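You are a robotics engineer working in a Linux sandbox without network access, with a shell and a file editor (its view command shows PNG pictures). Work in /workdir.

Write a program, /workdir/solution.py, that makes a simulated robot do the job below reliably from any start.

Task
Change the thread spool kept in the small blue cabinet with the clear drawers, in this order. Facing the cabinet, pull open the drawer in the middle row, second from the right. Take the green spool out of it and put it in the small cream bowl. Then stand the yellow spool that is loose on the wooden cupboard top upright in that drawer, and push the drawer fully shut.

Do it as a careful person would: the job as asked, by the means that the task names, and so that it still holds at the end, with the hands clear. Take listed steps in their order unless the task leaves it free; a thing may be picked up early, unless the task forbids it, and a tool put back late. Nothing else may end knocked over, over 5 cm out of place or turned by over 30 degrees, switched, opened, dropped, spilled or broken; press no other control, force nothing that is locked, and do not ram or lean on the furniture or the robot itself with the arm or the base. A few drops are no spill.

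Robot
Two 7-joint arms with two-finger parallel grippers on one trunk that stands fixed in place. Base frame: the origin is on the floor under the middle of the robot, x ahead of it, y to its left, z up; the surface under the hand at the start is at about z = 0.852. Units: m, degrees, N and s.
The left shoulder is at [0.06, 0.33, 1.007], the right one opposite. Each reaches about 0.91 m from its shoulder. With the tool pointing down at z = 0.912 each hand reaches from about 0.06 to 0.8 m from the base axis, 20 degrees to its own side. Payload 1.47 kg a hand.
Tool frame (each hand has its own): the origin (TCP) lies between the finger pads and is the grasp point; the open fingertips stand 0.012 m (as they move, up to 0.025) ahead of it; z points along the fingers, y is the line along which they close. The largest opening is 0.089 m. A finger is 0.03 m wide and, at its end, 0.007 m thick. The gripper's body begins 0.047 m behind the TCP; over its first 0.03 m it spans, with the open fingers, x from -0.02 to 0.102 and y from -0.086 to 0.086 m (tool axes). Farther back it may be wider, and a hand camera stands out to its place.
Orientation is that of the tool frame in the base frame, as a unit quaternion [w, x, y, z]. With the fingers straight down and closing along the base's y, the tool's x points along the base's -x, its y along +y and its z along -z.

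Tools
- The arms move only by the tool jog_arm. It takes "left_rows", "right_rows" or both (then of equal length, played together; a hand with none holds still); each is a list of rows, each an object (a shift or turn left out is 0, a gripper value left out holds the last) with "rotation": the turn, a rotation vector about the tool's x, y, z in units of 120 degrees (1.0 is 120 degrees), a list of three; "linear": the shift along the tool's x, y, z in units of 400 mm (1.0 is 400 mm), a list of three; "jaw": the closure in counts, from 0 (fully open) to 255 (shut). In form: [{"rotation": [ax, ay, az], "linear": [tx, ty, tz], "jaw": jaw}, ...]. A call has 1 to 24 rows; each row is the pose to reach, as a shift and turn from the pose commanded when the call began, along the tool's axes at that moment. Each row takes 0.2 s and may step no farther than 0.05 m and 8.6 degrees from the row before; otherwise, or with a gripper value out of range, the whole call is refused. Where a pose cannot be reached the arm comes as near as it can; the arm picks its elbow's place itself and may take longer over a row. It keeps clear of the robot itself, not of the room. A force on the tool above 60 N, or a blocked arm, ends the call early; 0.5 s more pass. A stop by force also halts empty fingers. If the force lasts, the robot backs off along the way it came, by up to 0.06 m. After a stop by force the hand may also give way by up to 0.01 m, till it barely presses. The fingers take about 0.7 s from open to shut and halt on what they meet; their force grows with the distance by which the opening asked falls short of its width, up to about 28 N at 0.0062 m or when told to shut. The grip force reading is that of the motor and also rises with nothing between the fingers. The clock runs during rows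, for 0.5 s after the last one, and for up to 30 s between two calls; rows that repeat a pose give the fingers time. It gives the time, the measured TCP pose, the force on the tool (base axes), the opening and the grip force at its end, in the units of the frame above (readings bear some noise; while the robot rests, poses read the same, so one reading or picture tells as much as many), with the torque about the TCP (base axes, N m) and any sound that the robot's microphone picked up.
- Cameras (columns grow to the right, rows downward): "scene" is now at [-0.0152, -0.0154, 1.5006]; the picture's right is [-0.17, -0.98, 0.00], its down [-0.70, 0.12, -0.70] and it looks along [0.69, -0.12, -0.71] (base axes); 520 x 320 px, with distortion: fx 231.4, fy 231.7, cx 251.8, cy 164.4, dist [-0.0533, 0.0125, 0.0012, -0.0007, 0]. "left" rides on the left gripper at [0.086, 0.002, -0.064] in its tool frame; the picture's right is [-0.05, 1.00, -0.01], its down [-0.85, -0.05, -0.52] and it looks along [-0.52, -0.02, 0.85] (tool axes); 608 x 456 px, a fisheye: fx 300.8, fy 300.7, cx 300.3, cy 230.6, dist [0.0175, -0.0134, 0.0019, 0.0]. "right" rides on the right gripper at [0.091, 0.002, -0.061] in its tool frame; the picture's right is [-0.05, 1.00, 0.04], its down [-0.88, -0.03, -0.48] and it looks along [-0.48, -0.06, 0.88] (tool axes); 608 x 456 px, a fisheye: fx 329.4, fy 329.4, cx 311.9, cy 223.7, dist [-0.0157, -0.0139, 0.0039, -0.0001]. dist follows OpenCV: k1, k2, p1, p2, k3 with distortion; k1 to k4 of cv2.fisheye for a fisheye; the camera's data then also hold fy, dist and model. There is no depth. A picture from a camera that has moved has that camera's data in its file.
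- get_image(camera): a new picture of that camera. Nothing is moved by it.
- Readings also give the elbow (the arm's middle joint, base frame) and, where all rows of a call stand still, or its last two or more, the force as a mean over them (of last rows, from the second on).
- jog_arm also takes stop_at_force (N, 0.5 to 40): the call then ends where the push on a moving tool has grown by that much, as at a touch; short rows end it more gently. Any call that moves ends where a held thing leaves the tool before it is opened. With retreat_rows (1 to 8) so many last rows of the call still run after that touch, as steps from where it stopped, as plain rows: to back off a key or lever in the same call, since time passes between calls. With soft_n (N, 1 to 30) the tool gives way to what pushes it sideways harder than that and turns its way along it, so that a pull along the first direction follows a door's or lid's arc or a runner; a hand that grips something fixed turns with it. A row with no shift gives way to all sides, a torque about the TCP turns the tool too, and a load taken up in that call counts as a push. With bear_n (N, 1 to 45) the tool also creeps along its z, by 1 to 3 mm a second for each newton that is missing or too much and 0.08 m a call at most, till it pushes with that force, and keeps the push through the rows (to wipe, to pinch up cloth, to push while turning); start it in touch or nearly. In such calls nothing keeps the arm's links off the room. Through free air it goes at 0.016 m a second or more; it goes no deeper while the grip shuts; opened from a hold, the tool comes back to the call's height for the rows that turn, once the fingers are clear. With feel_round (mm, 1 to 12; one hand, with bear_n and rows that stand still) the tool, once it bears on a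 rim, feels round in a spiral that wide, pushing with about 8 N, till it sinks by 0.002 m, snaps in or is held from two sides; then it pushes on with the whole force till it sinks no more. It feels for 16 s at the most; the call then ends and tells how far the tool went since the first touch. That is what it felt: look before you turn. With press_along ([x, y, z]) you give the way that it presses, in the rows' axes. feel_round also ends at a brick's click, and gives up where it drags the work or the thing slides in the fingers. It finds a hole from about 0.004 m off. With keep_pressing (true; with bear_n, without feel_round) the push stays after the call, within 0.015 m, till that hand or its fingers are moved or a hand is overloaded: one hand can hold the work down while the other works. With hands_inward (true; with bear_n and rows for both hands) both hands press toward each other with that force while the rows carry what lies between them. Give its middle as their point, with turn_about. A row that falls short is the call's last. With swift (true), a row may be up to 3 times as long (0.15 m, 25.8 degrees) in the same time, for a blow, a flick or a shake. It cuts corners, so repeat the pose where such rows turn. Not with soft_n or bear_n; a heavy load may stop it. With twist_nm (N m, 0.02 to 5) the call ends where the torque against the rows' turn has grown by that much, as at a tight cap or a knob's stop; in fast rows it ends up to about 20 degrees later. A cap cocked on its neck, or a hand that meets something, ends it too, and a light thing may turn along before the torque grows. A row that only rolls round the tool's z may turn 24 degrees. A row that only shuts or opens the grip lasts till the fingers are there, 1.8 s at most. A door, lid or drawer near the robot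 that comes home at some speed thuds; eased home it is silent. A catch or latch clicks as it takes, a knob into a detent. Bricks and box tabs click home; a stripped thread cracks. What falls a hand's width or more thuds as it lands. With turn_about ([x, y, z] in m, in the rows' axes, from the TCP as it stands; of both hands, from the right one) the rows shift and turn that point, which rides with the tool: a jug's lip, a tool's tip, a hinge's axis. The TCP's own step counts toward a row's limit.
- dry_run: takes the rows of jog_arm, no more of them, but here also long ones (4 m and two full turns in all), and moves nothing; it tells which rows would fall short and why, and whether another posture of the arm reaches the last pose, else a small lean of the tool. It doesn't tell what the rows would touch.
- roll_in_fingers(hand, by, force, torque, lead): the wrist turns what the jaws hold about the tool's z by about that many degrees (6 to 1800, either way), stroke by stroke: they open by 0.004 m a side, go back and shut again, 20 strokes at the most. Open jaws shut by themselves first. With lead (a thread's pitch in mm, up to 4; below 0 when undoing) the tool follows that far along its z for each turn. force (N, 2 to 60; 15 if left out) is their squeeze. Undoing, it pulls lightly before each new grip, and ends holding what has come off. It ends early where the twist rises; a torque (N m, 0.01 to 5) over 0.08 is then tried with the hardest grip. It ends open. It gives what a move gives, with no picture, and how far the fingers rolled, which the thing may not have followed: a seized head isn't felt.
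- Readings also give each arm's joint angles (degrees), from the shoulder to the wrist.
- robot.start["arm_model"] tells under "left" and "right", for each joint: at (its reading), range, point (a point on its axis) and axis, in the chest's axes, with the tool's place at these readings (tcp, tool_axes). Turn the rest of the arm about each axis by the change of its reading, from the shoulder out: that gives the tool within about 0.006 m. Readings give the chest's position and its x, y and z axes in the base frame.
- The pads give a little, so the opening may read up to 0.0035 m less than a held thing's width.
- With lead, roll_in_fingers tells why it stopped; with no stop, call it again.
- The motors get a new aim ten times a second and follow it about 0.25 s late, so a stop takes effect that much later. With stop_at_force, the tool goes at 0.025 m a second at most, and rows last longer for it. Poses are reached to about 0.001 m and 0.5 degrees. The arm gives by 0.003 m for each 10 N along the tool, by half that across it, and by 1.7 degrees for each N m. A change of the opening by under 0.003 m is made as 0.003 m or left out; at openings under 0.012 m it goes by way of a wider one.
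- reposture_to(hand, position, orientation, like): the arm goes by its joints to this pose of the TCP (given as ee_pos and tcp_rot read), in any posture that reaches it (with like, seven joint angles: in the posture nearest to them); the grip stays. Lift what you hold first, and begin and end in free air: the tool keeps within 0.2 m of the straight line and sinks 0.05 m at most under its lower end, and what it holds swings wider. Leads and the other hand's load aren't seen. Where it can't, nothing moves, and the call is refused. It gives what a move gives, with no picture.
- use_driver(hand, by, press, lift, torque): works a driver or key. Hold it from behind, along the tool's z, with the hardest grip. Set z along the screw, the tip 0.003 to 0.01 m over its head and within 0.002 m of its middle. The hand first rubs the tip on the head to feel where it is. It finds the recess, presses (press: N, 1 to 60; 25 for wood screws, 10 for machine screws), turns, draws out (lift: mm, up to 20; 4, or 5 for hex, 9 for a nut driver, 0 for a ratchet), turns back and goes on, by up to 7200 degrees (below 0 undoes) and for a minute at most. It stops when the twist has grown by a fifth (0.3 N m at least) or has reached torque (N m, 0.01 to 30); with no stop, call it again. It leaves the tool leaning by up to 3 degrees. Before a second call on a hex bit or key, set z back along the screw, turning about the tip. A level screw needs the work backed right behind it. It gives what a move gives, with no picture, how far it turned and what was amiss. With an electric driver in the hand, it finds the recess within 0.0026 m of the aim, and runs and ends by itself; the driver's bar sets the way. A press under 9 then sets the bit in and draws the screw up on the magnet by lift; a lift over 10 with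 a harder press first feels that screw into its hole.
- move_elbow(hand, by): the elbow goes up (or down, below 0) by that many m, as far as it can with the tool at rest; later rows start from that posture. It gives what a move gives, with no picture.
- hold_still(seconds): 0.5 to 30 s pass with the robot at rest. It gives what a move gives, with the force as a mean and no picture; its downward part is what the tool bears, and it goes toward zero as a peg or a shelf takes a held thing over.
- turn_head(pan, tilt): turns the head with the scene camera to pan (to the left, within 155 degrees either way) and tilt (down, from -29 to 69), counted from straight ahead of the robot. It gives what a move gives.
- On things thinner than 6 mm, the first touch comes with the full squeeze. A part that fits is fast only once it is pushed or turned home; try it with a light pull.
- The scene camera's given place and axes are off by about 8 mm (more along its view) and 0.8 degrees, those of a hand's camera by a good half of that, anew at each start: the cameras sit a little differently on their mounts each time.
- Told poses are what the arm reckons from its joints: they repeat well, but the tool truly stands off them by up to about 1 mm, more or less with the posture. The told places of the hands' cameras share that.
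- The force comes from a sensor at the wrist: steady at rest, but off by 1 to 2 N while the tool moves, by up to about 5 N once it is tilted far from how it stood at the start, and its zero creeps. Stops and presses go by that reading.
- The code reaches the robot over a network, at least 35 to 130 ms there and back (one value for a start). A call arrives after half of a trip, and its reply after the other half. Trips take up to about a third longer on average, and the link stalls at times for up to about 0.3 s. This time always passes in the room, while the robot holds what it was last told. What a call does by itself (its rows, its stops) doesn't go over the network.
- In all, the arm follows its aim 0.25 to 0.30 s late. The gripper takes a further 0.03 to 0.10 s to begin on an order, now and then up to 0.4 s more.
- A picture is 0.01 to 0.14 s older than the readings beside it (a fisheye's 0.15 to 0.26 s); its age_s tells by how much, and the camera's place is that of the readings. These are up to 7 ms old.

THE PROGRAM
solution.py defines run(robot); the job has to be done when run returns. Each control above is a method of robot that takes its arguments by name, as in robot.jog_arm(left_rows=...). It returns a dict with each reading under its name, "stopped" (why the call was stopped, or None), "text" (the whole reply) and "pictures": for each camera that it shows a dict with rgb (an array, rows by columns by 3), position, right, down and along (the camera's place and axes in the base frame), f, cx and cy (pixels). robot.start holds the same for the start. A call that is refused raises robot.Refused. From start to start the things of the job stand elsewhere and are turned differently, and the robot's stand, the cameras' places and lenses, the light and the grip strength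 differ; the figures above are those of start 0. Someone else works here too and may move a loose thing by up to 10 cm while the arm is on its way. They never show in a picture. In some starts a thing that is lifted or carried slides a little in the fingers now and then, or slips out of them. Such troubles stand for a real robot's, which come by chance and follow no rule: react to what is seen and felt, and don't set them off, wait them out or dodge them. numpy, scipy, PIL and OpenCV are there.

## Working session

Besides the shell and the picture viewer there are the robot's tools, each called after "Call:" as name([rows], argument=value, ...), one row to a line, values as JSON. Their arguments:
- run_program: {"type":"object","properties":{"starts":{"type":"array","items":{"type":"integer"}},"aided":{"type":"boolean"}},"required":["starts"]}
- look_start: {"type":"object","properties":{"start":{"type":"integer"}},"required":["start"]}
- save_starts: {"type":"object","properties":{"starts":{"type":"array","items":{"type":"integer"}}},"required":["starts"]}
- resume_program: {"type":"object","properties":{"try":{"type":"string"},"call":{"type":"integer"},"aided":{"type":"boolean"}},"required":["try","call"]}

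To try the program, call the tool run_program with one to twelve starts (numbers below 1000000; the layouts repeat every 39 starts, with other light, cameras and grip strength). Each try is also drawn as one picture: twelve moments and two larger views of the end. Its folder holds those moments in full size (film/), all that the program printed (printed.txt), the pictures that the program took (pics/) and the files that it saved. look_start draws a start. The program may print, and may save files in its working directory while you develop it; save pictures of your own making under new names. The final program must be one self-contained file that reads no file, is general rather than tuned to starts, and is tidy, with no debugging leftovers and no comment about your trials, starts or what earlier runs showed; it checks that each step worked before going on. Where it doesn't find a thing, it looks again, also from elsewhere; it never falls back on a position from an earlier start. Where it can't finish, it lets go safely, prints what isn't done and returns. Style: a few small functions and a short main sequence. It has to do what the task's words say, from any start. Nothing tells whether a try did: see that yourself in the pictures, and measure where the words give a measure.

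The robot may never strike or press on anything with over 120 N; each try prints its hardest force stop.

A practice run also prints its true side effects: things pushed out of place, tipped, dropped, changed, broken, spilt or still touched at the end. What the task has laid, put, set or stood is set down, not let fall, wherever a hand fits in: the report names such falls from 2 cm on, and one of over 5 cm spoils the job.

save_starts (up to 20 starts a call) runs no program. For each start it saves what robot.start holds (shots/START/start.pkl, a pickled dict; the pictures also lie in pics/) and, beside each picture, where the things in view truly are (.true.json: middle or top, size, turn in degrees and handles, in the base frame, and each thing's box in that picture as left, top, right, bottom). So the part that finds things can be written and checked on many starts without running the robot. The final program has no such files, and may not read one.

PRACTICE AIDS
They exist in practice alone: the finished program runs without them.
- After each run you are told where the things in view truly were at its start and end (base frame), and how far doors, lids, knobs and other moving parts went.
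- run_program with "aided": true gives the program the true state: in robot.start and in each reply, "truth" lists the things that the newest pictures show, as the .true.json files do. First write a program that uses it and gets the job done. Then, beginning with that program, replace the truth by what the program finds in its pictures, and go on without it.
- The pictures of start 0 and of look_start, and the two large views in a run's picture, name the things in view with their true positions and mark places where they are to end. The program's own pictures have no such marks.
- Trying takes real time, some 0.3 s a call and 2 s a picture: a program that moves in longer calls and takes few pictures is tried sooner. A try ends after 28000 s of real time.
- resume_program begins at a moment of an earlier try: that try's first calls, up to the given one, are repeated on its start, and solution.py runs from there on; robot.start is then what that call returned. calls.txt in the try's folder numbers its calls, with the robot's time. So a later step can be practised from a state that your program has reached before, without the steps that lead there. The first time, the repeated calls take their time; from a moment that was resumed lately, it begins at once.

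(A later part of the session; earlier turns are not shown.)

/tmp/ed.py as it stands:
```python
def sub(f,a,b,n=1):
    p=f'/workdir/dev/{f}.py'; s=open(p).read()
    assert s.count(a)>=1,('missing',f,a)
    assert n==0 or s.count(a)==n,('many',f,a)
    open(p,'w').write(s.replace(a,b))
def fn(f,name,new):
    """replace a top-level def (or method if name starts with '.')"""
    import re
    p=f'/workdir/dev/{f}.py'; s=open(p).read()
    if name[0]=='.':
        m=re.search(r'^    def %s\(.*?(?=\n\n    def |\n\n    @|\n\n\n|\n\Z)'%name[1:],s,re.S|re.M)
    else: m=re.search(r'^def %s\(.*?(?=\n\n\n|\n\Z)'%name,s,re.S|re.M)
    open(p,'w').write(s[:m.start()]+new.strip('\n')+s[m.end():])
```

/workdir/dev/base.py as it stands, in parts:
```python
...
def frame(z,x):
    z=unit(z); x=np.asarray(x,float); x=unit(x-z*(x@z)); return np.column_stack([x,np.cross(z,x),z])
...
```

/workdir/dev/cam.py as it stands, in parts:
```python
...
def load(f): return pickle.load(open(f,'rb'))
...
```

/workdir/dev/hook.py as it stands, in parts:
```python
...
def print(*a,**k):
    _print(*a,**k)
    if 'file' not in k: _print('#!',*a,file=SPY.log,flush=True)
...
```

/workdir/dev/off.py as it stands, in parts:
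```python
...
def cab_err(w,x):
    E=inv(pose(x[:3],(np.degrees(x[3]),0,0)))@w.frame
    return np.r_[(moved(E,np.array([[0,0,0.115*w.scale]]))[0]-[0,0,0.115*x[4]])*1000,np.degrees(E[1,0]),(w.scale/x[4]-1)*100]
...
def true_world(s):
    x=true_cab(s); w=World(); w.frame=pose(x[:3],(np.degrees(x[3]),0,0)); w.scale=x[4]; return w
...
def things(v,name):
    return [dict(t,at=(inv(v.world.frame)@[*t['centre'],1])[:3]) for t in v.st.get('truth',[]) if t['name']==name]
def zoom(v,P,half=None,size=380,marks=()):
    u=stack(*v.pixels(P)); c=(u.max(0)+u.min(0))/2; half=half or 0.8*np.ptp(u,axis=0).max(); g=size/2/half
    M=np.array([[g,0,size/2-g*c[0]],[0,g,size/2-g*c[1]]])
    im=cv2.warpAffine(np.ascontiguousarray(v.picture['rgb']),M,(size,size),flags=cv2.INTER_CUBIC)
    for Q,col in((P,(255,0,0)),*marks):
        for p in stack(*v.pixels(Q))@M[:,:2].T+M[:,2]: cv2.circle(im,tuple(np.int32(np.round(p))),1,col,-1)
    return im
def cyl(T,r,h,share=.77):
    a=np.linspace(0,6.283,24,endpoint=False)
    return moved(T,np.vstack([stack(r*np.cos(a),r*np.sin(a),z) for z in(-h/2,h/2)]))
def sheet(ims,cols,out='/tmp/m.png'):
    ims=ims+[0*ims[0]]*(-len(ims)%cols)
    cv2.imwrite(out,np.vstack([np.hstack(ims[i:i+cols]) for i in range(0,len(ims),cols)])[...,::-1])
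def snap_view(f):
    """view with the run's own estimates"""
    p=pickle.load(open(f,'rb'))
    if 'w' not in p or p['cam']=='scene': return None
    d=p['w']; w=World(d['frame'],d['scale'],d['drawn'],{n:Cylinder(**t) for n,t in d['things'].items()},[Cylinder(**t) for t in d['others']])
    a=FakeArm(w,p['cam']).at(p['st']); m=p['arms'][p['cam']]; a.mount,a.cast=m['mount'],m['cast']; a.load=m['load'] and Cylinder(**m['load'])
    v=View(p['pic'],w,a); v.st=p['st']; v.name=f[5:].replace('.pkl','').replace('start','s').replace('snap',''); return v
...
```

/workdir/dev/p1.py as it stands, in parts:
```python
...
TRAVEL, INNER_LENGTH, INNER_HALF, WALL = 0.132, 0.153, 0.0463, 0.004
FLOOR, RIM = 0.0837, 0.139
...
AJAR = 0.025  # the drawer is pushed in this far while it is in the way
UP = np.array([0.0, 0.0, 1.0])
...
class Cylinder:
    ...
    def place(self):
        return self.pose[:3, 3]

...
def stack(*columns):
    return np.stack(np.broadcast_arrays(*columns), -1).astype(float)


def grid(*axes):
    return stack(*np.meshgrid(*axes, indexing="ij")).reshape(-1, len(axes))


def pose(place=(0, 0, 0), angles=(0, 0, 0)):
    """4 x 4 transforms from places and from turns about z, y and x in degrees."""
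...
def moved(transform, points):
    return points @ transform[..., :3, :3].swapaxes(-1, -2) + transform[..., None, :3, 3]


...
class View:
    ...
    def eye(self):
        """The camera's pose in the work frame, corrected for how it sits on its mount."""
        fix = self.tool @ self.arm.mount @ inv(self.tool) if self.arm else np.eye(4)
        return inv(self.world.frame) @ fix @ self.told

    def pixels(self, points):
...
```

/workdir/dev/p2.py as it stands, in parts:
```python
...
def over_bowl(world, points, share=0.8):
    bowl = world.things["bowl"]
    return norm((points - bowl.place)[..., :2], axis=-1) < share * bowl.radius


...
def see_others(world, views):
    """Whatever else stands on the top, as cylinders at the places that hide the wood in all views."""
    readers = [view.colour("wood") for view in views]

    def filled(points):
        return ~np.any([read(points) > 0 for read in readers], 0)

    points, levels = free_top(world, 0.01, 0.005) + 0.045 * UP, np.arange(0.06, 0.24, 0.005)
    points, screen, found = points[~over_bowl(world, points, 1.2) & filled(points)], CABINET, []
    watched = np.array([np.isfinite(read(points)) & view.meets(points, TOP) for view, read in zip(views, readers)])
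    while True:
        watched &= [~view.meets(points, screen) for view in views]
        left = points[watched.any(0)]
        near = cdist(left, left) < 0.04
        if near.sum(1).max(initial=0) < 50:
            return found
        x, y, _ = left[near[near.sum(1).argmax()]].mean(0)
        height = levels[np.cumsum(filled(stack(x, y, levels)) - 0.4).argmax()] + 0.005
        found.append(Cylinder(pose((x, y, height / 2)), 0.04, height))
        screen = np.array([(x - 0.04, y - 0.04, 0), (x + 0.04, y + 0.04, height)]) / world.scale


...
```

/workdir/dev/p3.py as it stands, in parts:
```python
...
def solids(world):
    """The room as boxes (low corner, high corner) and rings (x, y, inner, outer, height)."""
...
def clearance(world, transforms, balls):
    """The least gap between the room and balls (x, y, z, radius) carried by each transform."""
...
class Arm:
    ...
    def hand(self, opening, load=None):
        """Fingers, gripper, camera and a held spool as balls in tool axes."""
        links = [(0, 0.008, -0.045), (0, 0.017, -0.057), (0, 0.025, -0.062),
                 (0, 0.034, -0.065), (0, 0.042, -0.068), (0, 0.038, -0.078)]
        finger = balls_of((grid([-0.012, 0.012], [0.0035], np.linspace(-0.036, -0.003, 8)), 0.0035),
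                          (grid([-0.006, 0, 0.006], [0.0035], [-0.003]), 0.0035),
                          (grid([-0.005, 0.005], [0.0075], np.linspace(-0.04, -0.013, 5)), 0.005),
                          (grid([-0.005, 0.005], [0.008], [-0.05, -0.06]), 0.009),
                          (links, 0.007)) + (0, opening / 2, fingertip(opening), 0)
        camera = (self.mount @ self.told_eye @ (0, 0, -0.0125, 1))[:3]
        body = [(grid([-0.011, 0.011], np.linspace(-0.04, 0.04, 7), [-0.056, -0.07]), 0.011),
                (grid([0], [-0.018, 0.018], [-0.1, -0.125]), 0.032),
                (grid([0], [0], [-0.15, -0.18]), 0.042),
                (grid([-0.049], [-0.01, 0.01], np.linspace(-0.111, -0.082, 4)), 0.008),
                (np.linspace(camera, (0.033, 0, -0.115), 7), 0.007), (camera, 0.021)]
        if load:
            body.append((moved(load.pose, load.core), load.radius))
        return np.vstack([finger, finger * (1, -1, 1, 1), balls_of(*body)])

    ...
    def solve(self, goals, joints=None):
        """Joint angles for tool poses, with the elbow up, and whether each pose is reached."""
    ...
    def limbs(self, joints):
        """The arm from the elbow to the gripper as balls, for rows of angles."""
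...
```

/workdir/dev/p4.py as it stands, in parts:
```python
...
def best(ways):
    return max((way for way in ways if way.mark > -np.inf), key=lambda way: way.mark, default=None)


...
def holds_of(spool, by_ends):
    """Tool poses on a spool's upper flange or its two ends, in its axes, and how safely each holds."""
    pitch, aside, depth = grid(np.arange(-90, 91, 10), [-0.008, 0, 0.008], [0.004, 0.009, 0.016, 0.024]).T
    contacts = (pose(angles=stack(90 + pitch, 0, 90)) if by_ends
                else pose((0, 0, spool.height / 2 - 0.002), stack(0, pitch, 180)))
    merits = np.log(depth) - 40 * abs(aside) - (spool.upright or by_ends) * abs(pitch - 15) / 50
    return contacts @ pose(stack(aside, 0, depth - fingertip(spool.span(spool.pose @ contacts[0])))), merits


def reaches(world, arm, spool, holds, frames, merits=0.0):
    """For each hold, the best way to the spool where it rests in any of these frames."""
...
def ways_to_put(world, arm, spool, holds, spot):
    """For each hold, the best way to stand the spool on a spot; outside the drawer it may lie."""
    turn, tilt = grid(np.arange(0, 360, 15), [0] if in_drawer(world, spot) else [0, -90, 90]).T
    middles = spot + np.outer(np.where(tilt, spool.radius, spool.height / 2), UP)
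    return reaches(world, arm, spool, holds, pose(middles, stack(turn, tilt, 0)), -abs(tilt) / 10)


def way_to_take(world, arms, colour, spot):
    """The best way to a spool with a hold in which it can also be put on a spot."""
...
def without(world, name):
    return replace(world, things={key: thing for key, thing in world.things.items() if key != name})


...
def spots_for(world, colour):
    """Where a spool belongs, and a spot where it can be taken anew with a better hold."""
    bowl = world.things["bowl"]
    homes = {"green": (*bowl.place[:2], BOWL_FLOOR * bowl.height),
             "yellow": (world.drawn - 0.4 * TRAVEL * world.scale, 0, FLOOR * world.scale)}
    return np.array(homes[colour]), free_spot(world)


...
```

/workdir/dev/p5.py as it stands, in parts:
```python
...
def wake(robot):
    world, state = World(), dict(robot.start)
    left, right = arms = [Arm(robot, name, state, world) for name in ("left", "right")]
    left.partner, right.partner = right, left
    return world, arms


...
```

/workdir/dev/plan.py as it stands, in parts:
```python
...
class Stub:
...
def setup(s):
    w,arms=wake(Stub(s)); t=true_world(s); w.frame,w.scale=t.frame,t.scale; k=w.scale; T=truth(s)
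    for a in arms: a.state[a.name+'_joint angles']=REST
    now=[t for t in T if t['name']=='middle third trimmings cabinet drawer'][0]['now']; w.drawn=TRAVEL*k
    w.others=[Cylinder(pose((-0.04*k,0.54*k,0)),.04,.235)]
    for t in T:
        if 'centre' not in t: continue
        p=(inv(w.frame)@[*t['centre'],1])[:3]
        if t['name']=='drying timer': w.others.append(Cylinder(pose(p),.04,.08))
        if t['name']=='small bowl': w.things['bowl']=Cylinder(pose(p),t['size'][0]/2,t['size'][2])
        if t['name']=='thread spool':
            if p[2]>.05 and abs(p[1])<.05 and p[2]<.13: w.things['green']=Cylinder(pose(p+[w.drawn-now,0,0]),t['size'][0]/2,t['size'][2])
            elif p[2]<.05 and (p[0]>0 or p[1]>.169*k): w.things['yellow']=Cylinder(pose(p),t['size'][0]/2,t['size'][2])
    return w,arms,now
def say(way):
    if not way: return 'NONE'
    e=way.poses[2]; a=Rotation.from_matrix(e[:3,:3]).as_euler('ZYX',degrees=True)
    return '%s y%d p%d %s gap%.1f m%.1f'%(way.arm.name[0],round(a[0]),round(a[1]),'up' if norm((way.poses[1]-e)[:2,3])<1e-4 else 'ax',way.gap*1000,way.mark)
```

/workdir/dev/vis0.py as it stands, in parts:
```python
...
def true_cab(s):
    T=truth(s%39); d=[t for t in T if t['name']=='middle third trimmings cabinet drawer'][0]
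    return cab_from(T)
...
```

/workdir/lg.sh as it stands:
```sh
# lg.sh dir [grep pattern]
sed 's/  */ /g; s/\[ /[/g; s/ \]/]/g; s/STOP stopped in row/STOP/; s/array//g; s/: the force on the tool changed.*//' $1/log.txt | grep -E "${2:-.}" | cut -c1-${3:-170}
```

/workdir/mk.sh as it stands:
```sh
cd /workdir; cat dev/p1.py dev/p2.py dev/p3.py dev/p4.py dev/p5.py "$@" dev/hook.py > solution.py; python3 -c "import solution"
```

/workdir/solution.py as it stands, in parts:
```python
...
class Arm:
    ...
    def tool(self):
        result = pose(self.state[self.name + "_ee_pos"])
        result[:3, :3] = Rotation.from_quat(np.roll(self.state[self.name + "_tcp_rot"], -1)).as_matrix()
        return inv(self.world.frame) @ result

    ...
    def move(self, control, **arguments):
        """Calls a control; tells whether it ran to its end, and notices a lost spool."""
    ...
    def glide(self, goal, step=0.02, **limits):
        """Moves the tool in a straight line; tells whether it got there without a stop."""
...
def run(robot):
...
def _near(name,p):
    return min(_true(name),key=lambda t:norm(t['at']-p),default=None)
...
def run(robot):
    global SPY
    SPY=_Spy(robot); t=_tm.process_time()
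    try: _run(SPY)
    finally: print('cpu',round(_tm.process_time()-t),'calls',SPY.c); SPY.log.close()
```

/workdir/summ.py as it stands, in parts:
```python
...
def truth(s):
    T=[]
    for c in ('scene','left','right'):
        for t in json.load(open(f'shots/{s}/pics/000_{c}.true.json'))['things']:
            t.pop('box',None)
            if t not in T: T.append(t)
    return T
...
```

```bash
cd /workdir; cat > gs.sh <<'E'
# gs.sh dir : spool sightings and ways on one line
sh lg.sh $1 '^# see (green|yellow) 1|^#!|^# way' 170 | sed -E "s/# see (.)[a-z]* 1 q \[[^]]*\] /\1/; s/ [-0-9.]+ [-0-9.]+\] True err.*/]/; s/ [-0-9.]+ [-0-9.]+\] False err.*/]lying/; s/\.[0-9]*//g; s/# way \(//; s/'//g; s/ mark -[0-9.]*\)//; s/\(\[//; s/\]\),//; s/left,/L/; s/right,/R/; s/#! //; s/Trying again/TA/" | tr '\n' '|'; echo
E
for s in 11 18 23 24 31 36 37; do echo "== $s"; sh gs.sh runs/018_start$s; done; sh lg.sh runs/018_start11 'jog|rep' 120 | sed -n '/^5[5-9] /p;/^6[0-9] /p;/^7[0-3] /p'
```

```text
== 11
R 0, 35 gap 7|g[-1 -12 94]|g[-1 -12 95]|L -160, -40 gap 3|g[25 -15 94]|L 30, 30 gap 2|g[23 -15 95]|L -4, 30 gap 11|g[-34 305 30]|y[180 438 21]|R -15, 10 gap 12|y[180 438 21]|R 30, 10 gap 12|y[71 -0 94]|R 0, 35 gap 4|The spool is changed and the drawer is shut|cpu 27 calls 153|
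== 18
L 0, 35 gap 7|g[-4 12 96]|g[-5 11 96]|R 170, -42 gap 2|g[31 10 97]|L 0, 20 gap 2|g[31 10 97]|L 8, 20 gap 9|g[133 -104 31]|y[170 214 21]|L 0, 10 gap 12|y[171 213 21]|L 33, 10 gap 12|y[71 -0 96]|R 0, 35 gap 4|The spool is changed and the drawer is shut|cpu 28 calls 145|
== 23
R 0, 35 gap 7|g[1 15 96]|g[0 14 97]|R 165, -48 gap 2|g[36 14 97]|R -30, 20 gap 3|g[35 14 97]|R 39, 20 gap 9|g[114 -124 31]|y[21 135 21]|L 15, 40 gap 2|y[18 135 21]|L 10, 40 gap 10|y[72 0 97]|R 0, 35 gap 5|The spool is changed and the drawer is shut|cpu 24 calls 153|
== 24
L 0, 35 gap 7|g[25 25 96]|g[24 25 97]|L 0, 45 gap 3|g[24 9 97]|L 0, 20 gap 3|g[23 9 97]|L -76, 20 gap 9|g[133 -58 30]|y[35 180 20]|L 0, 30 gap 12|y[35 181 20]|L 0, 15 gap 3|y[38 184 20]|L 0, 15 gap 4|yNone None|yNone None|y[37 182 19]|y[38 181 20]|L 0, 15 gap 2|y[41 186 20]|L 0, 15 gap 2|yNone None|yNone None|y[37 188 18]|y[37 186 20]|L 0, 15 gap 5|y[59 214 14]lying|L -42, -20 gap 3|y[59 213 13]lying|L -120, -20 gap 3|y[190 425 14]lying|L 0, 35 gap 12|y[190 425 14]lying|L 150, -60 gap 4|y[189 425 14]lying|L 0, 30 gap 10|y[72 0 96]|L 0, 30 gap 5|The spool is changed and the drawer is shut|cpu 43 calls 281|
== 31
L 0, 35 gap 6|g[36 28 102]|g[34 28 102]|L 0, 35 gap 2|g[37 4 102]|L 180, -40 gap 6|L 103, -40 gap 2|g[114 -38 31]|y[170 181 20]|L 0, 10 gap 12|y[171 181 21]|L 28, 10 gap 12|y[77 0 101]|L 0, 35 gap 5|The spool is changed and the drawer is shut|cpu 25 calls 134|
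== 36
R 0, 35 gap 12|g[-8 4 105]|g[-7 3 105]|R -180, -42 gap 3|g[27 3 105]|L 0, 20 gap 9|g[26 3 105]|L -25, 20 gap 12|g[166 247 33]|y[-28 288 23]|R 0, 20 gap 12|y[-28 288 23]|R 35, 20 gap 12|y[79 1 106]|R 0, 35 gap 6|The spool is changed and the drawer is shut|cpu 28 calls 150|
== 37
L 0, 35 gap 7|g[35 -3 96]|g[34 -3 96]|L 0, 20 gap 11|g[33 -3 96]|TA: the green spool did not come along|g[84 -14 89]lying|g[86 -14 89]lying|L 0, 25 gap 11|g[73 -5 89]lying|L -1, 20 gap 3|g[73 -4 89]lying|L -15, 20 gap 3|g[134 165 12]lying|L 168, -60 gap 2|g[132 166 12]lying|TA: the green spool did not come along|g[140 165 12]lying|L 167, -60 gap 2|g[138 166 12]lying|L -45, 30 gap 11|g[10 243 29]|y[-60 359 19]|R -45, 10 gap 11|y[-61 358 19]|R -17, 10 gap 11|y[73 0 96]|R 0, 35 gap 5|The spool is changed and the drawer is shut|cpu 33 calls 219|
55 86.2 rep l [38.1 160.3 289.6] [0 15] F [0.1 -0.1 0.2] op 88.8 dq 2 
56 87.7 rep l [146.8 2.5 318.4] [0 15] F [-0.1 0. 0.2] op 88.8 dq 0 
59 92.0 rep l [37. -10.3 217.] [0 25] F [0.1 -0. 0.2] op 88.8 dq 0 
62 99.0 jog l j160 [36.9 -10.2 217.1] [0 25] F [0.2 -0. 0.1] op 33.2 q[23 -11 0 140 -22 31 -134] 
63 102.2 rep l [66. 0.1 201.4] [100 3] F [0. 0. 0.2] op 33.2 dq 3 
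64 105.3 rep l [82.6 7.3 200.5] [-160 -40] F [0.3 -0.1 0.2] op 33.2 dq 2 
65 108.3 jog l 10 [52.9 6.6 150.6] [-160 -40] F [0.4 -0. 0.3] op 33.2 q[30 -2 2 141 -65 36 111] 
66 111.5 jog l 5 [19.3 -5.1 108.7] [-160 -40] F [0.1 -0.1 0.] op 33.2 q[28 7 0 137 -75 31 118] STOP 4 (left hand)
67 112.8 jog l j255 [19.3 -4.8 109.] [-160 -40] F [-0. -0.1 0.2] op 16.4 q[28 7 0 137 -75 32 118] 
68 114.7 jog l 8 [50.5 -6. 108.5] [-160 -41] F [-1. -0.1 4.9] op 16.4 q[29 3 1 142 -77 33 122] 
69 116.2 jog l j160 [50.6 -6.1 108.5] [-160 -41] F [-0. -0.2 0.2] op 33.2 q[29 3 1 142 -77 33 123] 
70 118.8 jog l [88.7 7. 148.6] [-161 -40] F [0.1 -0. 0.1] op 33.2 q[32 -6 4 146 -63 38 113] 
71 120.3 jog l [51.6 6.1 151.2] [-160 -39] F [0.4 -0. 0.1] op 33.2 q[30 -2 2 141 -64 36 110] 
72 122.0 jog l [83.8 7.9 198.6] [-160 -40] F [0.1 -0. -0.1] op 33.2 q[33 -12 4 144 -55 42 103] 
73 124.7 rep l [51.5 -98.1 326.6] [145 -13] F [0.3 0.1 0.2] op 33.2 dq 0 
```

```bash
cd /workdir; cat >> dev/plan.py <<'E'
def at_snap(d,n):
    """world and arms as the run had them at a snapshot"""
    p=pickle.load(open(glob.glob('%s/snap%02d_*.pkl'%(d,n))[0],'rb')); r=Stub(0); r.start=pickle.load(open(d+'/start.pkl','rb'))
    w,arms=wake(r); q=p['w']; w.frame,w.scale,w.drawn=q['frame'],q['scale'],q['drawn']
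    w.things={n:Cylinder(**t) for n,t in q['things'].items()}; w.others=[Cylinder(**t) for t in q['others']]
    for a in arms: a.state.update(p['st']); m=p['arms'][a.name]; a.mount,a.cast=m['mount'],m['cast']
    return w,arms
def closest(w,T,balls,n=3):
    P=moved(T,balls[:,:3]); B,R=solids(w); D=np.array([norm(P-np.clip(P,lo,hi),axis=1)-balls[:,3] for lo,hi in B])
    return [(int(i),round(D[i].min()*1000,1),np.int32(balls[D[i].argmin()]*1000).tolist()) for i in np.argsort(D.min(1))[:n]]
E
sh lg.sh runs/018_start24 'SNAP|see yellow 1|others' 100 | sed -n '13,26p' | tr '\n' '|'; cat > /tmp/g5.py <<'E'
exec(open('/workdir/dev/plan.py').read())
w,arms=at_snap('runs/018_start11',15); t=true_world(11); t.drawn=w.drawn
print(cab_err(w,true_cab(11)))
for p in ((19.3,-5.1,108.7),(16.5,-6.1,105.2)):
    T=pose(np.array(p)/1000,(-160,-40,180))
    print(closest(w,T,arms[0].hand(.0332),5)); print(closest(t,inv(t.frame)@w.frame@T,arms[0].hand(.0332),5))
print(arms[0].told_eye[:3,3],arms[0].mount[:3,3])
E
python3 /tmp/g5.py; grep -E "^ *66" runs/018_start11/calls.txt | cut -c1-400; ls runs/018_start11/pics | head -30 | tr '\n' ' '; ls runs/018_start11/film
```

```text
42 SNAP 11 left|55 SNAP 12 left|58 SNAP 13 left|61 SNAP 14 left|73 SNAP 15 left|76 SNAP 16 left|81 SNAP 17 left|91 SNAP 18 left|100 SNAP 19 left|103 SNAP 20 left|108 SNAP 21 left|# see yellow 1 q [72 38 38 38 0 0 0 0] [35.4 180.9 20.8 14.5 41.6] True err [0. -1. -0.9 0.5 0.6] 0|121 SNAP 22 left|# see yellow 1 q [70 41 36 36 0 0 0 0] [35.5 181. 20.7 14.6 41.4] True err [0.2 -0.9 -1. 0.6 0.4] 0|[ 0.852  1.292 -0.574 -0.052 -0.212]
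[(6, np.float64(2.9), [12, 20, -2, 3]), (8, np.float64(4.0), [5, -24, 11, 5]), (15, np.float64(5.1), [11, 40, -56, 11]), (9, np.float64(6.6), [0, 33, -32, 7]), (7, np.float64(7.6), [-12, 20, 21, 3])]
[(6, np.float64(3.9), [12, 20, -2, 3]), (8, np.float64(5.4), [5, -24, 11, 5]), (9, np.float64(5.5), [0, 33, -32, 7]), (15, np.float64(6.1), [11, 40, -56, 11]), (7, np.float64(7.1), [-12, 20, 21, 3])]
[(6, np.float64(2.9), [12, 20, -6, 3]), (8, np.float64(3.0), [5, -24, 11, 5]), (15, np.float64(3.6), [11, 40, -56, 11]), (7, np.float64(4.1), [-12, 20, 21, 3]), (9, np.float64(4.4), [0, 33, -32, 7])]
[(9, np.float64(3.2), [0, 33, -32, 7]), (7, np.float64(3.6), [-12, 20, 21, 3]), (6, np.float64(3.9), [12, 20, -6, 3]), (8, np.float64(4.4), [5, -24, 11, 5]), (15, np.float64(4.7), [11, 40, -56, 11])]
[ 0.091  0.002 -0.059] [-0.004  0.002 -0.005]
66 111.5 s jog_arm
000_left.json 000_left.png 000_right.json 000_right.png 000_scene.json 000_scene.png 001_scene.json 001_scene.png 003_left.json 003_left.png 007_left.json 007_left.png 010_right.json 010_right.png 016_right.json 016_right.png 018_scene.json 018_scene.png 022_right.json 022_right.png 025_right.json 025_right.png 029_right.json 029_right.png 035_left.json 035_left.png 039_left.json 039_left.png 043_left.json 043_left.png 00_0s.png
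01_12s.png
02_32s.png
03_52s.png
04_71s.png
05_88s.png
06_112s.png
07_135s.png
08_160s.png
09_190s.png
10_237s.png
11_269s.png
```

```bash
cd /workdir; python3 -c "
import cv2,numpy as np
a=cv2.imread('runs/018_start11/film/06_112s.png'); print(a.shape)
h,w=a.shape[:2]
cv2.imwrite('/tmp/m.png',cv2.resize(a[int(h*.15):int(h*.75),int(w*.15):int(w*.6)],None,fx=700/(w*.45),fy=700/(w*.45),interpolation=cv2.INTER_CUBIC))"; for s in 18 23 36; do sh lg.sh runs/018_start$s 'jog|^# way' 120 | grep -A6 -m2 '^# way' | tail -5; done
```

```text
(400, 640, 3)
61 96.6 jog r 10 [53.9 1.4 153.8] [170 -43] F [0.1 0.3 0.1] op 34.0 q[59 32 -2 89 -50 53 100] 
62 99.6 jog r 5 [15.2 6.6 110.6] [170 -42] F [0.3 -0.9 2.5] op 33.5 q[56 39 -3 86 -52 47 100] 
63 100.8 jog r j255 [14.2 7.9 108.5] [170 -43] F [-0.3 0.5 0.7] op 25.9 q[56 39 -3 86 -52 47 100] 
64 102.8 jog r 8 [50.3 7.3 110.1] [170 -42] F [0.2 0.2 0.1] op 25.9 q[59 35 -3 92 -53 48 104] 
65 103.8 jog r j159 [50. 7. 110.1] [170 -42] F [-0.5 -0.4 1.2] op 33.2 q[58 35 -3 91 -52 49 103] 
67 104.7 jog r 10 [64.3 -2. 157.7] [165 -48] F [-0.8 -0.2 -0.5] op 31.3 q[59 15 0 115 -59 57 117] 
68 107.7 jog r 5 [23. 8.4 116.9] [165 -48] F [-0.7 0.1 -0.2] op 31.3 q[56 20 -2 114 -64 51 120] 
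69 108.7 jog r j255 [23. 8.4 117.] [165 -48] F [-0.6 -0.2 -0.1] op 25.5 q[56 20 -2 114 -64 51 120] 
70 110.7 jog r 8 [57.8 8.6 117.6] [165 -47] F [-0.6 -0.1 -0.4] op 25.5 q[58 17 0 118 -63 53 122] 
71 111.7 jog r j164 [57.5 8.6 117.6] [165 -47] F [-0.9 -0.6 -0.6] op 31.3 q[58 17 0 118 -63 53 122] 
66 106.0 jog r 10 [52.3 4. 165.7] [-180 -43] F [0. -0.4 -0.4] op 34.0 q[51 4 4 116 -53 46 91] 
67 108.9 jog r 5 [12.8 2.8 122.7] [-180 -42] F [0.8 -1. 1.4] op 34.0 q[53 12 -2 114 -56 39 93] 
68 109.9 jog r j255 [12.9 2.9 121.4] [-180 -42] F [-0.1 -0.1 0.] op 26.8 q[53 12 -2 114 -56 39 93] 
69 111.9 jog r 8 [46.7 3.6 122.8] [-180 -42] F [0.3 -0.6 -0.1] op 26.8 q[55 8 -1 118 -57 41 96] 
70 112.8 jog r j157 [46.8 3.8 123.3] [-180 -42] F [0.3 -1. 0.3] op 34.0 q[55 8 -1 118 -57 41 96] 
```

View /tmp/m.png

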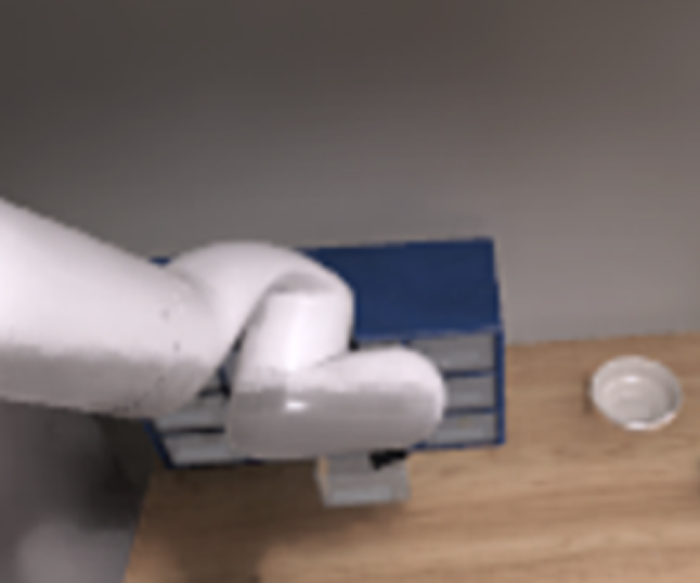

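```bash
cd /workdir; cat > /tmp/g6.py <<'E'
exec(open('/workdir/dev/plan.py').read())
np.set_printoptions(precision=1)
for s,n,p,a in ((11,15,(19.3,-5.1,108.7),(-160,-40)),(18,15,(15.2,6.6,110.6),(170,-42.3)),(18,15,(50,7,110.1),(170,-42.3)),(36,15,(12.8,2.8,122.7),(180,-42.3))):
    w,arms=at_snap('runs/018_start%d'%s,n); t=true_world(s); T=inv(t.frame)@w.frame@pose(np.array(p)/1000,(*a,180))
    for sd in (1,-1):
        L=moved(inv(T),stack(np.linspace(-.02,.15,400),sd*INNER_HALF,RIM)*t.scale)
        print(s,sd,*[L[abs(L[:,0]-x).argmin()]*1000 for x in (-.007,-.011,-.015)])
ims=[]
for f in glob.glob('runs/018_start36/snap*'):
    v=snap_view(f)
    if v and .03<v.opening<.055: break
print(f,v.opening); w,arms=at_snap('runs/018_start36',int(f.split('snap')[1][:2])); a=arms[v.arm.name=='right']; B=a.hand(v.opening); B=B[(B[:,1]>0.02)&(B[:,3]<.0095)]
im=cv2.resize((255*(v.picture['rgb']/255)**.5).astype(np.uint8),None,fx=2,fy=2,interpolation=cv2.INTER_CUBIC); P=moved(a.tool,B[:,:3])
for u,p,b in zip(stack(*v.pixels(P)),P,B):
    if b[3]>.006: cv2.circle(im,tuple(np.int32(2*u+.5)),int(2*v.picture['f']*b[3]/norm(p-v.eye[:3,3])),(255,0,0),1)
sheet([im[330:,150:1100]],1)
E
python3 /tmp/g6.py
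```

```text
11 1 [ -7.1  39.8 -24. ] [-10.9  38.  -27.2] [-14.9  36.1 -30.6]
11 -1 [ -6.9 -46.7 -23.8] [-10.9 -48.6 -27.2] [-15.  -50.5 -30.6]
18 1 [ -6.9  39.5 -23.3] [-11.1  40.6 -27.1] [-15.   41.5 -30.6]
18 -1 [ -7.1 -45.2 -23.4] [-11.  -44.3 -27. ] [-14.9 -43.3 -30.5]
18 1 [ -7.   39.4 -24. ] [-10.9  40.4 -27.6] [-15.1  41.4 -31.4]
18 -1 [ -7.1 -45.3 -24.2] [-11.  -44.4 -27.7] [-14.9 -43.4 -31.3]
36 1 [ -7.1  41.7 -25.4] [-11.1  41.7 -29. ] [-14.9  41.7 -32.4]
36 -1 [ -6.9 -49.4 -25.2] [-10.9 -49.4 -28.9] [-15.  -49.4 -32.5]
runs/018_start36/snap24_right.pkl 0.0492
```

View /tmp/m.png

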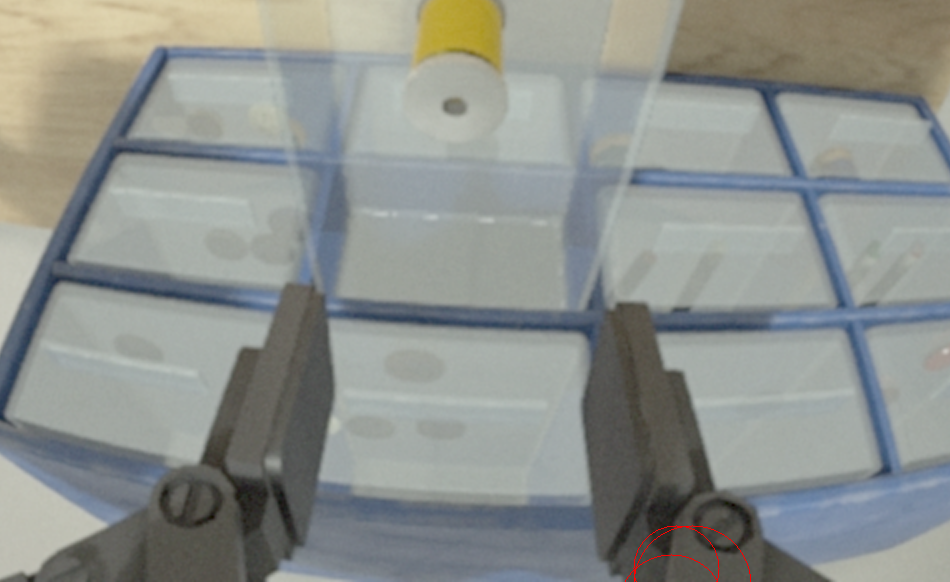

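```bash
cd /workdir; cat > /tmp/e9.py <<'E'
exec(open('/tmp/ed.py').read())
sub('p3','''        links = [(0, 0.008, -0.045), (0, 0.017, -0.057), (0, 0.025, -0.062),
                 (0, 0.034, -0.065), (0, 0.042, -0.068), (0, 0.038, -0.078)]
''','''        link = np.vstack([np.linspace((0.004, 0.008, -0.045), (0.004, 0.042, -0.068), 5), (0, 0.038, -0.078)])
''')
sub('p3','(links, 0.007))','(link, 0.007), (link * (-1, 1, 1), 0.007))')
E
python3 /tmp/e9.py; sh lg.sh runs/018_start24 '^#|jog' 120 | sed 's/ q\[[-0-9 ]*\]//' | awk '/see yellow 1/{p=1} p' | head -22; sh lg.sh runs/018_start24 'others|see bowl' | head -2; cat > /tmp/g7.py <<'E'
exec(open('/workdir/dev/plan.py').read())
w,arms=at_snap('runs/018_start24',22); k=w.scale; sp=w.things['yellow']; a=arms[0]
print(np.int32(inv(w.frame)@[.06,.33,1.007,1]*1000))
for drawn in (TRAVEL*k,AJAR):
    W=without(replace(w,drawn=drawn),'yellow'); holds,m=holds_of(sp,False)
    takes=reaches(W,a,sp,holds,pose(sp.place,grid(np.arange(0,360,15),[0],[0]))); some=[i for i,t in enumerate(takes) if t]
    print(drawn,len(some),say(best(takes[i] for i in some)))
    for spot in spots_for(W,'yellow'):
        if some: print(np.int32(spot*1000),sum(map(bool,ways_to_put(W,a,sp,holds[some],spot))))
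    E=(pose(sp.place,grid(np.arange(0,360,15),[0],[0]))[:,None]@holds).reshape(-1,4,4); E=E[clearance(W,E,a.hand(.033))>.002]
    q,ok=a.solve(E); L=a.limbs(q); g=clearance(W,np.eye(4),L); print(len(E),ok.sum(),(ok&(g>.007)).sum())
    for i in np.where(ok&(g>.007))[0][::40]: print(np.int32(Rotation.from_matrix(E[i,:3,:3]).as_euler('ZYX',degrees=True)),np.int32(q[i]),end=' ')
E
python3 /tmp/g7.py
```

```text
# see yellow 1 q [72 38 38 38 0 0 0 0] [35.4 180.9 20.8 14.5 41.6] True err [0. -1. -0.9 0.5 0.6] 0
# way ('left', ([0, 30]), 'gap 12.0 mark -4.8')
109 184.2 jog l j57 [47.7 194.4 146.7] [60 15] F [-0.4 0. 0.3] op 68.8 
112 191.6 jog l 10 [178.8 -0.2 162.3] [0 30] F [-0.1 0.1 0.3] op 68.8 
113 194.6 jog l 6 [147.9 -0.4 111.2] [0 30] F [-0.3 0.3 0.3] op 68.8 
114 199.2 jog l 13 [48.9 0.2 109.9] [0 30] F [0.4 0.3 0.] op 68.8 
115 200.3 jog l 10 [45.7 -0.3 111.5] [0 31] F [0.3 0. 0.5] op 68.8 
116 202.1 jog l [78.6 0.1 162.7] [0 30] F [-0.2 0.2 0.3] op 68.8 
117 203.8 jog l [106.9 -0.3 202.7] [0 30] F [-0.3 0.1 0.2] op 68.8 
# see yellow 1 q [70 41 36 36 0 0 0 0] [35.5 181. 20.7 14.6 41.4] True err [0.2 -0.9 -1. 0.6 0.4] 0
# way ('left', ([0, 15]), 'gap 3.2 mark -4.7')
122 211.6 jog l j249 [47.4 192.9 148.] [60 15] F [-0.4 0.2 0.2] op 2.0 
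124 217.6 jog l 10 [32.2 173.6 126.9] [0 15] F [-0.4 0.2 0.3] op 2.0 
125 220.2 jog l 5 [21.1 173.6 79.7] [0 15] F [-0.4 0. 0.4] op 2.0 
126 222.8 jog l 2 [17.4 174.4 69.8] [0 15] F [-0.1 -0.1 0.7] op 2.0 STOP 10 (left hand)
127 227.6 jog l 12 [39.6 208.8 71.3] [0 15] F [-0.6 0.6 4.1] op 1.6 
128 230.2 jog l [54.2 206.7 124.1] [0 14] F [-0.3 0.3 0.1] op 1.6 
129 231.7 jog l [33.6 173.5 126.8] [0 15] F [-0.5 0.4 0.4] op 1.6 
130 233.7 jog l [63.1 174.5 200.2] [0 15] F [-0.2 0.3 0.] op 1.6 
# see yellow 1 q [66 35 35 35 0 0 0 0] [38.5 184.9 20.7 14.5 41.4] True err [0. -0.9 -1. 0.5 0.4] 0
# way ('left', ([0, 15]), 'gap 4.1 mark -4.5')
134 239.8 jog l j249 [47.6 193.1 147.4] [60 15] F [-0.3 0.3 0.3] op 1.6 
# see bowl 9 q 264 [134.3 -58.2 22. 58.2 43.9] True err [0.6 1.1 -0.7 0.7 -1.1] 0
# others [-38.7 487.1 40. 240.] [87.1 167.4 40. 75.]
[ 519  -91  238 1000]
0.1191351816427074 0 NONE
1 1 1
[164  -9 180] [ -8  23   0 116  -4  30  18] 0.025 0 NONE
1 1 1
[164  -9 180] [ -8  23   0 116  -4  30  18] 
```

```bash
cd /workdir; cat > /tmp/g8.py <<'E'
exec(open('/workdir/dev/plan.py').read())
np.set_printoptions(precision=0)
R=[];D=[]
for d in sorted(glob.glob('runs/01[4-8]_*')):
    s=int(d.split('start')[1]); w,arms=at_snap(d,13); st=pickle.load(open(d+'/start.pkl','rb')); T=truth(s)
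    t=[t for t in T if t['name']=='drying timer']; dl=[t for t in T if t['name']=='dial']
    if not t or not dl: continue
    t=t[0]; p=(inv(w.frame)@[*t['centre'],1])[:3]; pd=(inv(w.frame)@[*dl[0]['centre'],1])[:3]; o=min(w.others,key=lambda o:norm(o.place[:2]-p[:2]))
    R.append(np.r_[(o.place-p)[:2],o.height,np.array(t['size'])/w.scale,np.array(dl[0]['size'])/w.scale,pd[2]/w.scale]*1000)
R=np.array(R); print(len(R),R.mean(0),R.std(0),R.min(0),R.max(0),sep='\n')
for s in range(39):
    w,arms,now=setup(s)
    if 'yellow' in w.things and len(w.others)>1: D.append(int(1000*min(norm((w.things['yellow'].place-o.place)[:2]) for o in w.others)))
print(sorted(D)[:12])
w,arms=at_snap('runs/018_start24',22); k=w.scale; o=w.others[1]
for r,h in ((.04,.075),(.035,.07),(.03,.065),(.026,.06)):
    w.others[1]=replace(o,radius=r,height=h)
    print(r,[say(way_to_take(replace(w,drawn=dr),arms,'yellow',spots_for(replace(w,drawn=dr),'yellow')[c])) for c,dr in ((0,TRAVEL*k),(1,TRAVEL*k),(1,AJAR))])
E
python3 /tmp/g8.py
```

```text
Traceback (most recent call last):
  File "/tmp/g8.py", line 9, in <module>
    R.append(np.r_[(o.place-p)[:2],o.height,np.array(t['size'])/w.scale,np.array(dl[0]['size'])/w.scale,pd[2]/w.scale]*1000)
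                                                                                 ~~~~~^^^^^^^^
KeyError: 'size'
```

```bash
cd /workdir; sed -i "s|np.array(dl\[0\]\['size'\])/w.scale,||" /tmp/g8.py; python3 /tmp/g8.py; cat > /tmp/v1.py <<'E'
exec(open('/workdir/dev/off.py').read())
ims=[]
for n in (21,23,9):
    v=snap_view(glob.glob('runs/018_start24/snap%02d*'%n)[0]); ims.append(zoom(v,cyl(pose((.087,.167,.0375)),.04,.075),size=330))
sheet(ims,3)
E
python3 /tmp/v1.py
```

```text
15
[-2.  2. 76. 66. 66. 37. 49.]
[2. 1. 5. 0. 0. 0. 1.]
[-6. -1. 70. 66. 66. 36. 47.]
[ 0.  4. 85. 67. 67. 37. 52.]
[72, 77, 85, 98, 100, 102, 103, 109, 110, 117, 125, 138]
0.04 ['NONE', 'NONE', 'NONE']
0.035 ['l y0 p10 up gap3.9 m-13.7', 'l y0 p10 up gap3.9 m-13.5', 'l y0 p10 up gap3.9 m-13.5']
0.03 ['l y-15 p20 up gap6.3 m-13.1', 'l y-15 p20 up gap6.3 m-12.8', 'l y-15 p20 up gap6.3 m-12.8']
0.026 ['l y0 p10 up gap8.8 m-12.5', 'l y0 p10 up gap8.8 m-12.4', 'l y0 p10 up gap8.8 m-12.4']
```

View /tmp/m.png

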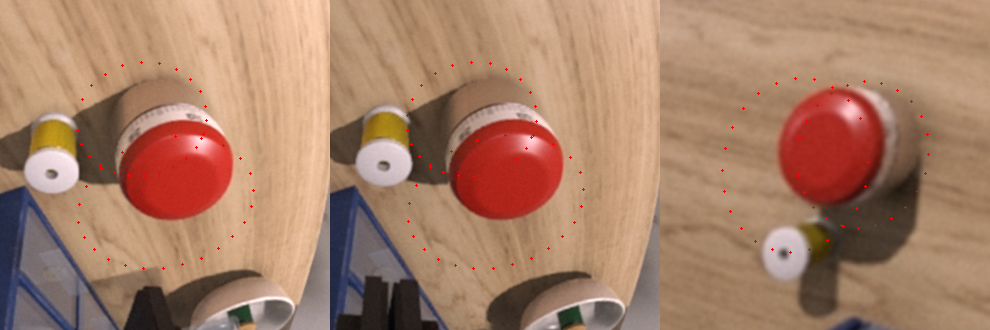

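```bash
cd /workdir; nproc; cat > /tmp/e9.py <<'E'
exec(open('/tmp/ed.py').read())
sub('p2','''- 0.4).argmax()] + 0.005
        found.append(Cylinder(pose((x, y, height / 2)), 0.04, height))
        screen = np.array([(x - 0.04, y - 0.04, 0), (x + 0.04, y + 0.04, height)]) / world.scale''','''- 0.4).argmax()]
        found.append(Cylinder(pose((x, y, height / 2)), 0.033 * world.scale + 0.04 * height, height))
        screen = np.array([(x - 0.04, y - 0.04, 0), (x + 0.04, y + 0.04, height + 0.005)]) / world.scale''')
sub('p4','''    pitch, aside, depth = grid(np.arange(-90, 91, 10), [-0.008, 0, 0.008], [0.004, 0.009, 0.016, 0.024]).T
''','''    pitch, aside, depth = grid(np.arange(-90, 91, 10), [-0.008, 0, 0.008], [0.004, 0.009, 0.016, 0.024]).T
    if not spool.upright:  # it is seen less surely along its length
        depth = np.maximum(depth, 0.009 * np.cos(np.radians(pitch)))
''')
sub('p4','np.where(tilt, spool.radius, spool.height / 2), UP)','np.where(tilt, spool.radius + 0.006, spool.height / 2), UP)')
sub('p4','''    return reaches(world, arm, spool, holds, pose(middles, stack(turn, tilt, 0)), -abs(tilt) / 10)''','''    merits = -abs(tilt) / (100 if over_bowl(world, spot) else 10)
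    return reaches(world, arm, spool, holds, pose(middles, stack(turn, tilt, 0)), merits)''')
E
python3 /tmp/e9.py; cat > /tmp/cov.py <<'E'
import os; os.environ['OMP_NUM_THREADS']=os.environ['OPENBLAS_NUM_THREADS']='1'
exec(open('/workdir/dev/plan.py').read())
from multiprocessing import Pool
def one(a):
    s,x,y=a; w,arms,now=setup(s); k=w.scale; r,h=.0157*k,.047*k
    w.things['green']=sp=Cylinder(pose((x/1000*k,y/1000*k,FLOOR*k+h/2)),r,h)
    for c in (0,1):
        way=way_to_take(w,arms,'green',spots_for(w,'green')[c])
        if way: return 'TR'[c]+'%d'%min(9,way.gap*1000)
    for n,f in (('D','way_to_draw'),('O','way_to_roll'),('N','way_to_nudge')):
        way=f in globals() and globals()[f](w,arms,'green')
        if way: return n+'%d'%min(9,way.gap*1000)
    return '--'
X=[-9,0,8,16,24,32,45,70,95,104,112]; Y=[0,8,14,18,22,26,30]
for s in map(int,sys.argv[1:]):
    with Pool() as p: R=np.reshape(p.map(one,[(abs(s),x,y*np.sign(s)) for y in Y for x in X],1),(len(Y),-1))
    print(s,X)
    for y,r in zip(Y,R): print('%2d'%y,*r)
E
time python3 /tmp/cov.py 11 -30
```

```text
2
11 [-9, 0, 8, 16, 24, 32, 45, 70, 95, 104, 112]
 0 D2 D5 T3 T4 T6 T9 T9 T9 T9 T7 T4
 8 D2 D4 T3 T4 T5 T5 T5 T8 T9 T5 T4
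14 -- D3 D3 T2 T2 T4 T3 T6 T7 T2 N9
18 -- D2 D2 T2 T2 T2 T2 T3 T4 N8 N6
22 -- -- -- D2 D3 D2 N5 T3 T3 N5 N5
26 -- -- -- -- N3 N3 N3 N3 T2 N3 N3
30 -- -- -- -- N2 N3 N3 N3 N3 N3 N3
-30 [-9, 0, 8, 16, 24, 32, 45, 70, 95, 104, 112]
 0 D3 D6 T4 T7 T9 T9 T7 T9 T9 T7 T4
 8 -- D3 T3 T4 T6 T6 T7 T7 T7 T5 T4
14 -- D3 D4 T2 T2 T4 T5 T8 T9 T4 T2
18 -- D2 D3 T2 T4 T2 T3 T4 T6 T2 N7
22 -- -- D3 D3 T3 T3 T2 T2 T2 T2 N5
26 -- -- -- -- N3 N3 T2 T2 T3 N3 N3
30 -- -- -- -- N3 N3 N3 T3 T2 N3 N3
real	3m52.617s
user	7m13.268s
sys	0m19.752s
```

```bash
cd /workdir; cat > dev/mkres.py <<'E'
"""mkres.py rundir snap body.py : solution.py that resumes with the run's world and runs exp(world,arms)"""
import sys,pickle,glob,base64,zlib,subprocess
d,n,body=sys.argv[1:]; p=pickle.load(open(glob.glob('%s/snap%02d_*.pkl'%(d,int(n)))[0],'rb')); st=pickle.load(open(d+'/start.pkl','rb'))
for c in st['pictures'].values(): c['rgb']=c['rgb'][:8,:8]
blob=base64.b64encode(zlib.compress(pickle.dumps((st,p['w'],p['arms']))))
subprocess.run(['sh','mk.sh'])
open('solution.py','a').write('''
def _run(robot):
    import base64,zlib
    st,q,A=_pk.loads(zlib.decompress(base64.b64decode(%r)))
    robot.start={**st,**robot.start,'pictures':st['pictures']}
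    w,arms=wake(robot); w.frame,w.scale,w.drawn=q['frame'],q['scale'],q['drawn']
    w.things={n:Cylinder(**t) for n,t in q['things'].items()}; w.others=[Cylinder(**t) for t in q['others']]
    for a in arms: m=A[a.name]; a.mount,a.cast=m['mount'],m['cast']
    exp(w,arms)
'''%blob+open(body).read())
E
cat > /tmp/x1.py <<'E'
def exp(w,arms):
    a=arms[0]; sp=w.things['green']
    def rep():
        t=_near('thread spool',sp.place); print(a.tool[1:3,3]*1000,(w.frame[:3,:3].T@a.state['left_wrist_force'])[1:],t and (t['at']*1000,t['tilt']))
    T=a.tool; a.move('hold_still',seconds=.5); rep()
    for i in range(1,8):
        a.glide(pose((0,-.0033*i,-.0007))@T,.002); rep()
E
python3 dev/mkres.py runs/016_start30 16 /tmp/x1.py; sed -n '64,68p' runs/016_start30/calls.txt
```

```text
64 96.3 s jog_arm
65 98.8 s jog_arm
66 101.5 s jog_arm
67 104.5 s jog_arm
68 108.0 s jog_arm
```

Call:
resume_program(try="016_start30", call=66, aided=true)

```text
start 30: the program ran to its end; ended at 111 s after 8 calls; force stops 0; side effects: thread spool is still touched; picture: runs/019_start30/film.png
truly, at the start (base frame, m): middle third trimmings cabinet drawer middle [0.689, 0.178, 0.921], slid to 0.0 (shut 0.0, open 0.128); thread spool middle [0.634, 0.145, 0.929], turned -83.0 degrees; small bowl middle [0.65, -0.07, 0.85], turned -82.0 degrees; thread spool middle [0.443, -0.347, 0.848], turned 136.0 degrees; button middle [0.633, 0.291, 0.977], turned -87.0 degrees; button middle [0.646, 0.142, 0.977], turned -100.0 degrees; button middle [0.661, 0.052, 0.977], turned -92.0 degrees; button middle [0.648, 0.103, 0.977], turned -45.0 degrees; button middle [0.681, 0.202, 0.977], turned -48.0 degrees; button middle [0.675, 0.281, 0.977], turned -47.0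 degrees; top third trimmings cabinet drawer middle [0.689, 0.178, 0.99], slid to 0.0 (shut 0.0, open 0.128); button middle [0.627, 0.396, 0.977], turned 93.0 degrees; top second trimmings cabinet drawer middle [0.683, 0.282, 0.99], slid to 0.0 (shut 0.0, open 0.128); top right trimmings cabinet drawer middle [0.695, 0.073, 0.99], slid to 0.0 (shut 0.0, open 0.128); button middle [0.667, 0.064, 0.908], turned -79.0 degrees; water bottle cap middle [0.682, -0.345, 1.021], turned -87.0 degrees
truly, at the end (base frame, m): middle third trimmings cabinet drawer middle [0.564, 0.171, 0.921], slid to 0.1254 (shut 0.0, open 0.128); thread spool middle [0.509, 0.147, 0.929], turned -82.0 degrees; small bowl middle [0.65, -0.07, 0.85], turned -82.0 degrees; thread spool middle [0.443, -0.347, 0.848], turned 136.0 degrees; middle third trimmings cabinet drawer inside top [0.566, 0.171, 0.906], turned -87.0 degrees; button middle [0.646, 0.142, 0.977], turned -100.0 degrees; button middle [0.648, 0.103, 0.977], turned -45.0 degrees; button middle [0.681, 0.202, 0.977], turned -48.0 degrees; top third trimmings cabinet drawer middle [0.689, 0.178, 0.99], slid to 0.0 (shut 0.0, open 0.128); button middle [0.633, 0.291, 0.977], turned -87.0 degrees; thread spool middle [0.66, 0.182, 0.86], turned -87.0 degrees; button middle [0.667, 0.064, 0.908], turned -79.0 degrees; top right trimmings cabinet drawer middle [0.695, 0.073, 0.99], slid to 0.0 (shut 0.0, open 0.128); button middle [0.693, 0.097, 0.908], turned -47.0 degrees; button middle [0.675, 0.281, 0.977], turned -47.0 degrees; middle right trimmings cabinet drawer middle [0.695, 0.073, 0.921], slid to 0.0 (shut 0.0, open 0.128)
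truly, parts that move: middle third trimmings cabinet drawer slides from 0 (shut) to 128 (open) mm: 0 at the start, 0 to 127.7 on the way, 125.4 at the end; top third trimmings cabinet drawer slides from 0 (shut) to 128 (open) mm: 0 at the start, 0 to 0 on the way, 0 at the end; top second trimmings cabinet drawer slides from 0 (shut) to 128 (open) mm: 0 at the start, 0 to 0 on the way, 0 at the end; top right trimmings cabinet drawer slides from 0 (shut) to 128 (open) mm: 0 at the start, 0 to 0 on the way, 0 at the end; top left trimmings cabinet drawer slides from 0 (shut) to 128 (open) mm: 0 at the start, 0 to 0 on the way, 0 at the end; dial turns from 0 (shut) to 355 (open) degrees: 0 at the start, 0 to 0 on the way, 0 at the end; middle right trimmings cabinet drawer slides from 0 (shut) to 128 (open) mm: 0 at the start, 0 to 0 on the way, 0 at the end; middle second trimmings cabinet drawer slides from 0 (shut) to 128 (open) mm: 0 at the start, 0 to 0 on the way, 0 at the end
[ 34.3 154.3] [-0.3  1. ] (array([104.1,  28.2, 103.1]), 1)
[ 30.3 154.2] [-0.4  2.4] (array([102.9,  25.3, 103.1]), 0)
[ 29.  154.2] [0.6 2.5] (array([102.9,  24.3, 103.1]), 0)
[ 24.6 154.1] [0.7 4.1] (array([102.8,  22.3, 103.1]), 0)
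[ 20.3 154.1] [-0.   4.6] (array([102.7,  21.3, 103.1]), 0)
[ 19.5 154.1] [1.4 5.6] (array([102.7,  20.3, 103.1]), 1)
[ 14.7 154.3] [-0.   1.9] (array([102.6,  19.3, 103.1]), 0)
[ 12.8 154.1] [0.4 2.4] (array([102.6,  19.3, 103.1]), 0)
cpu 0 calls 8
```

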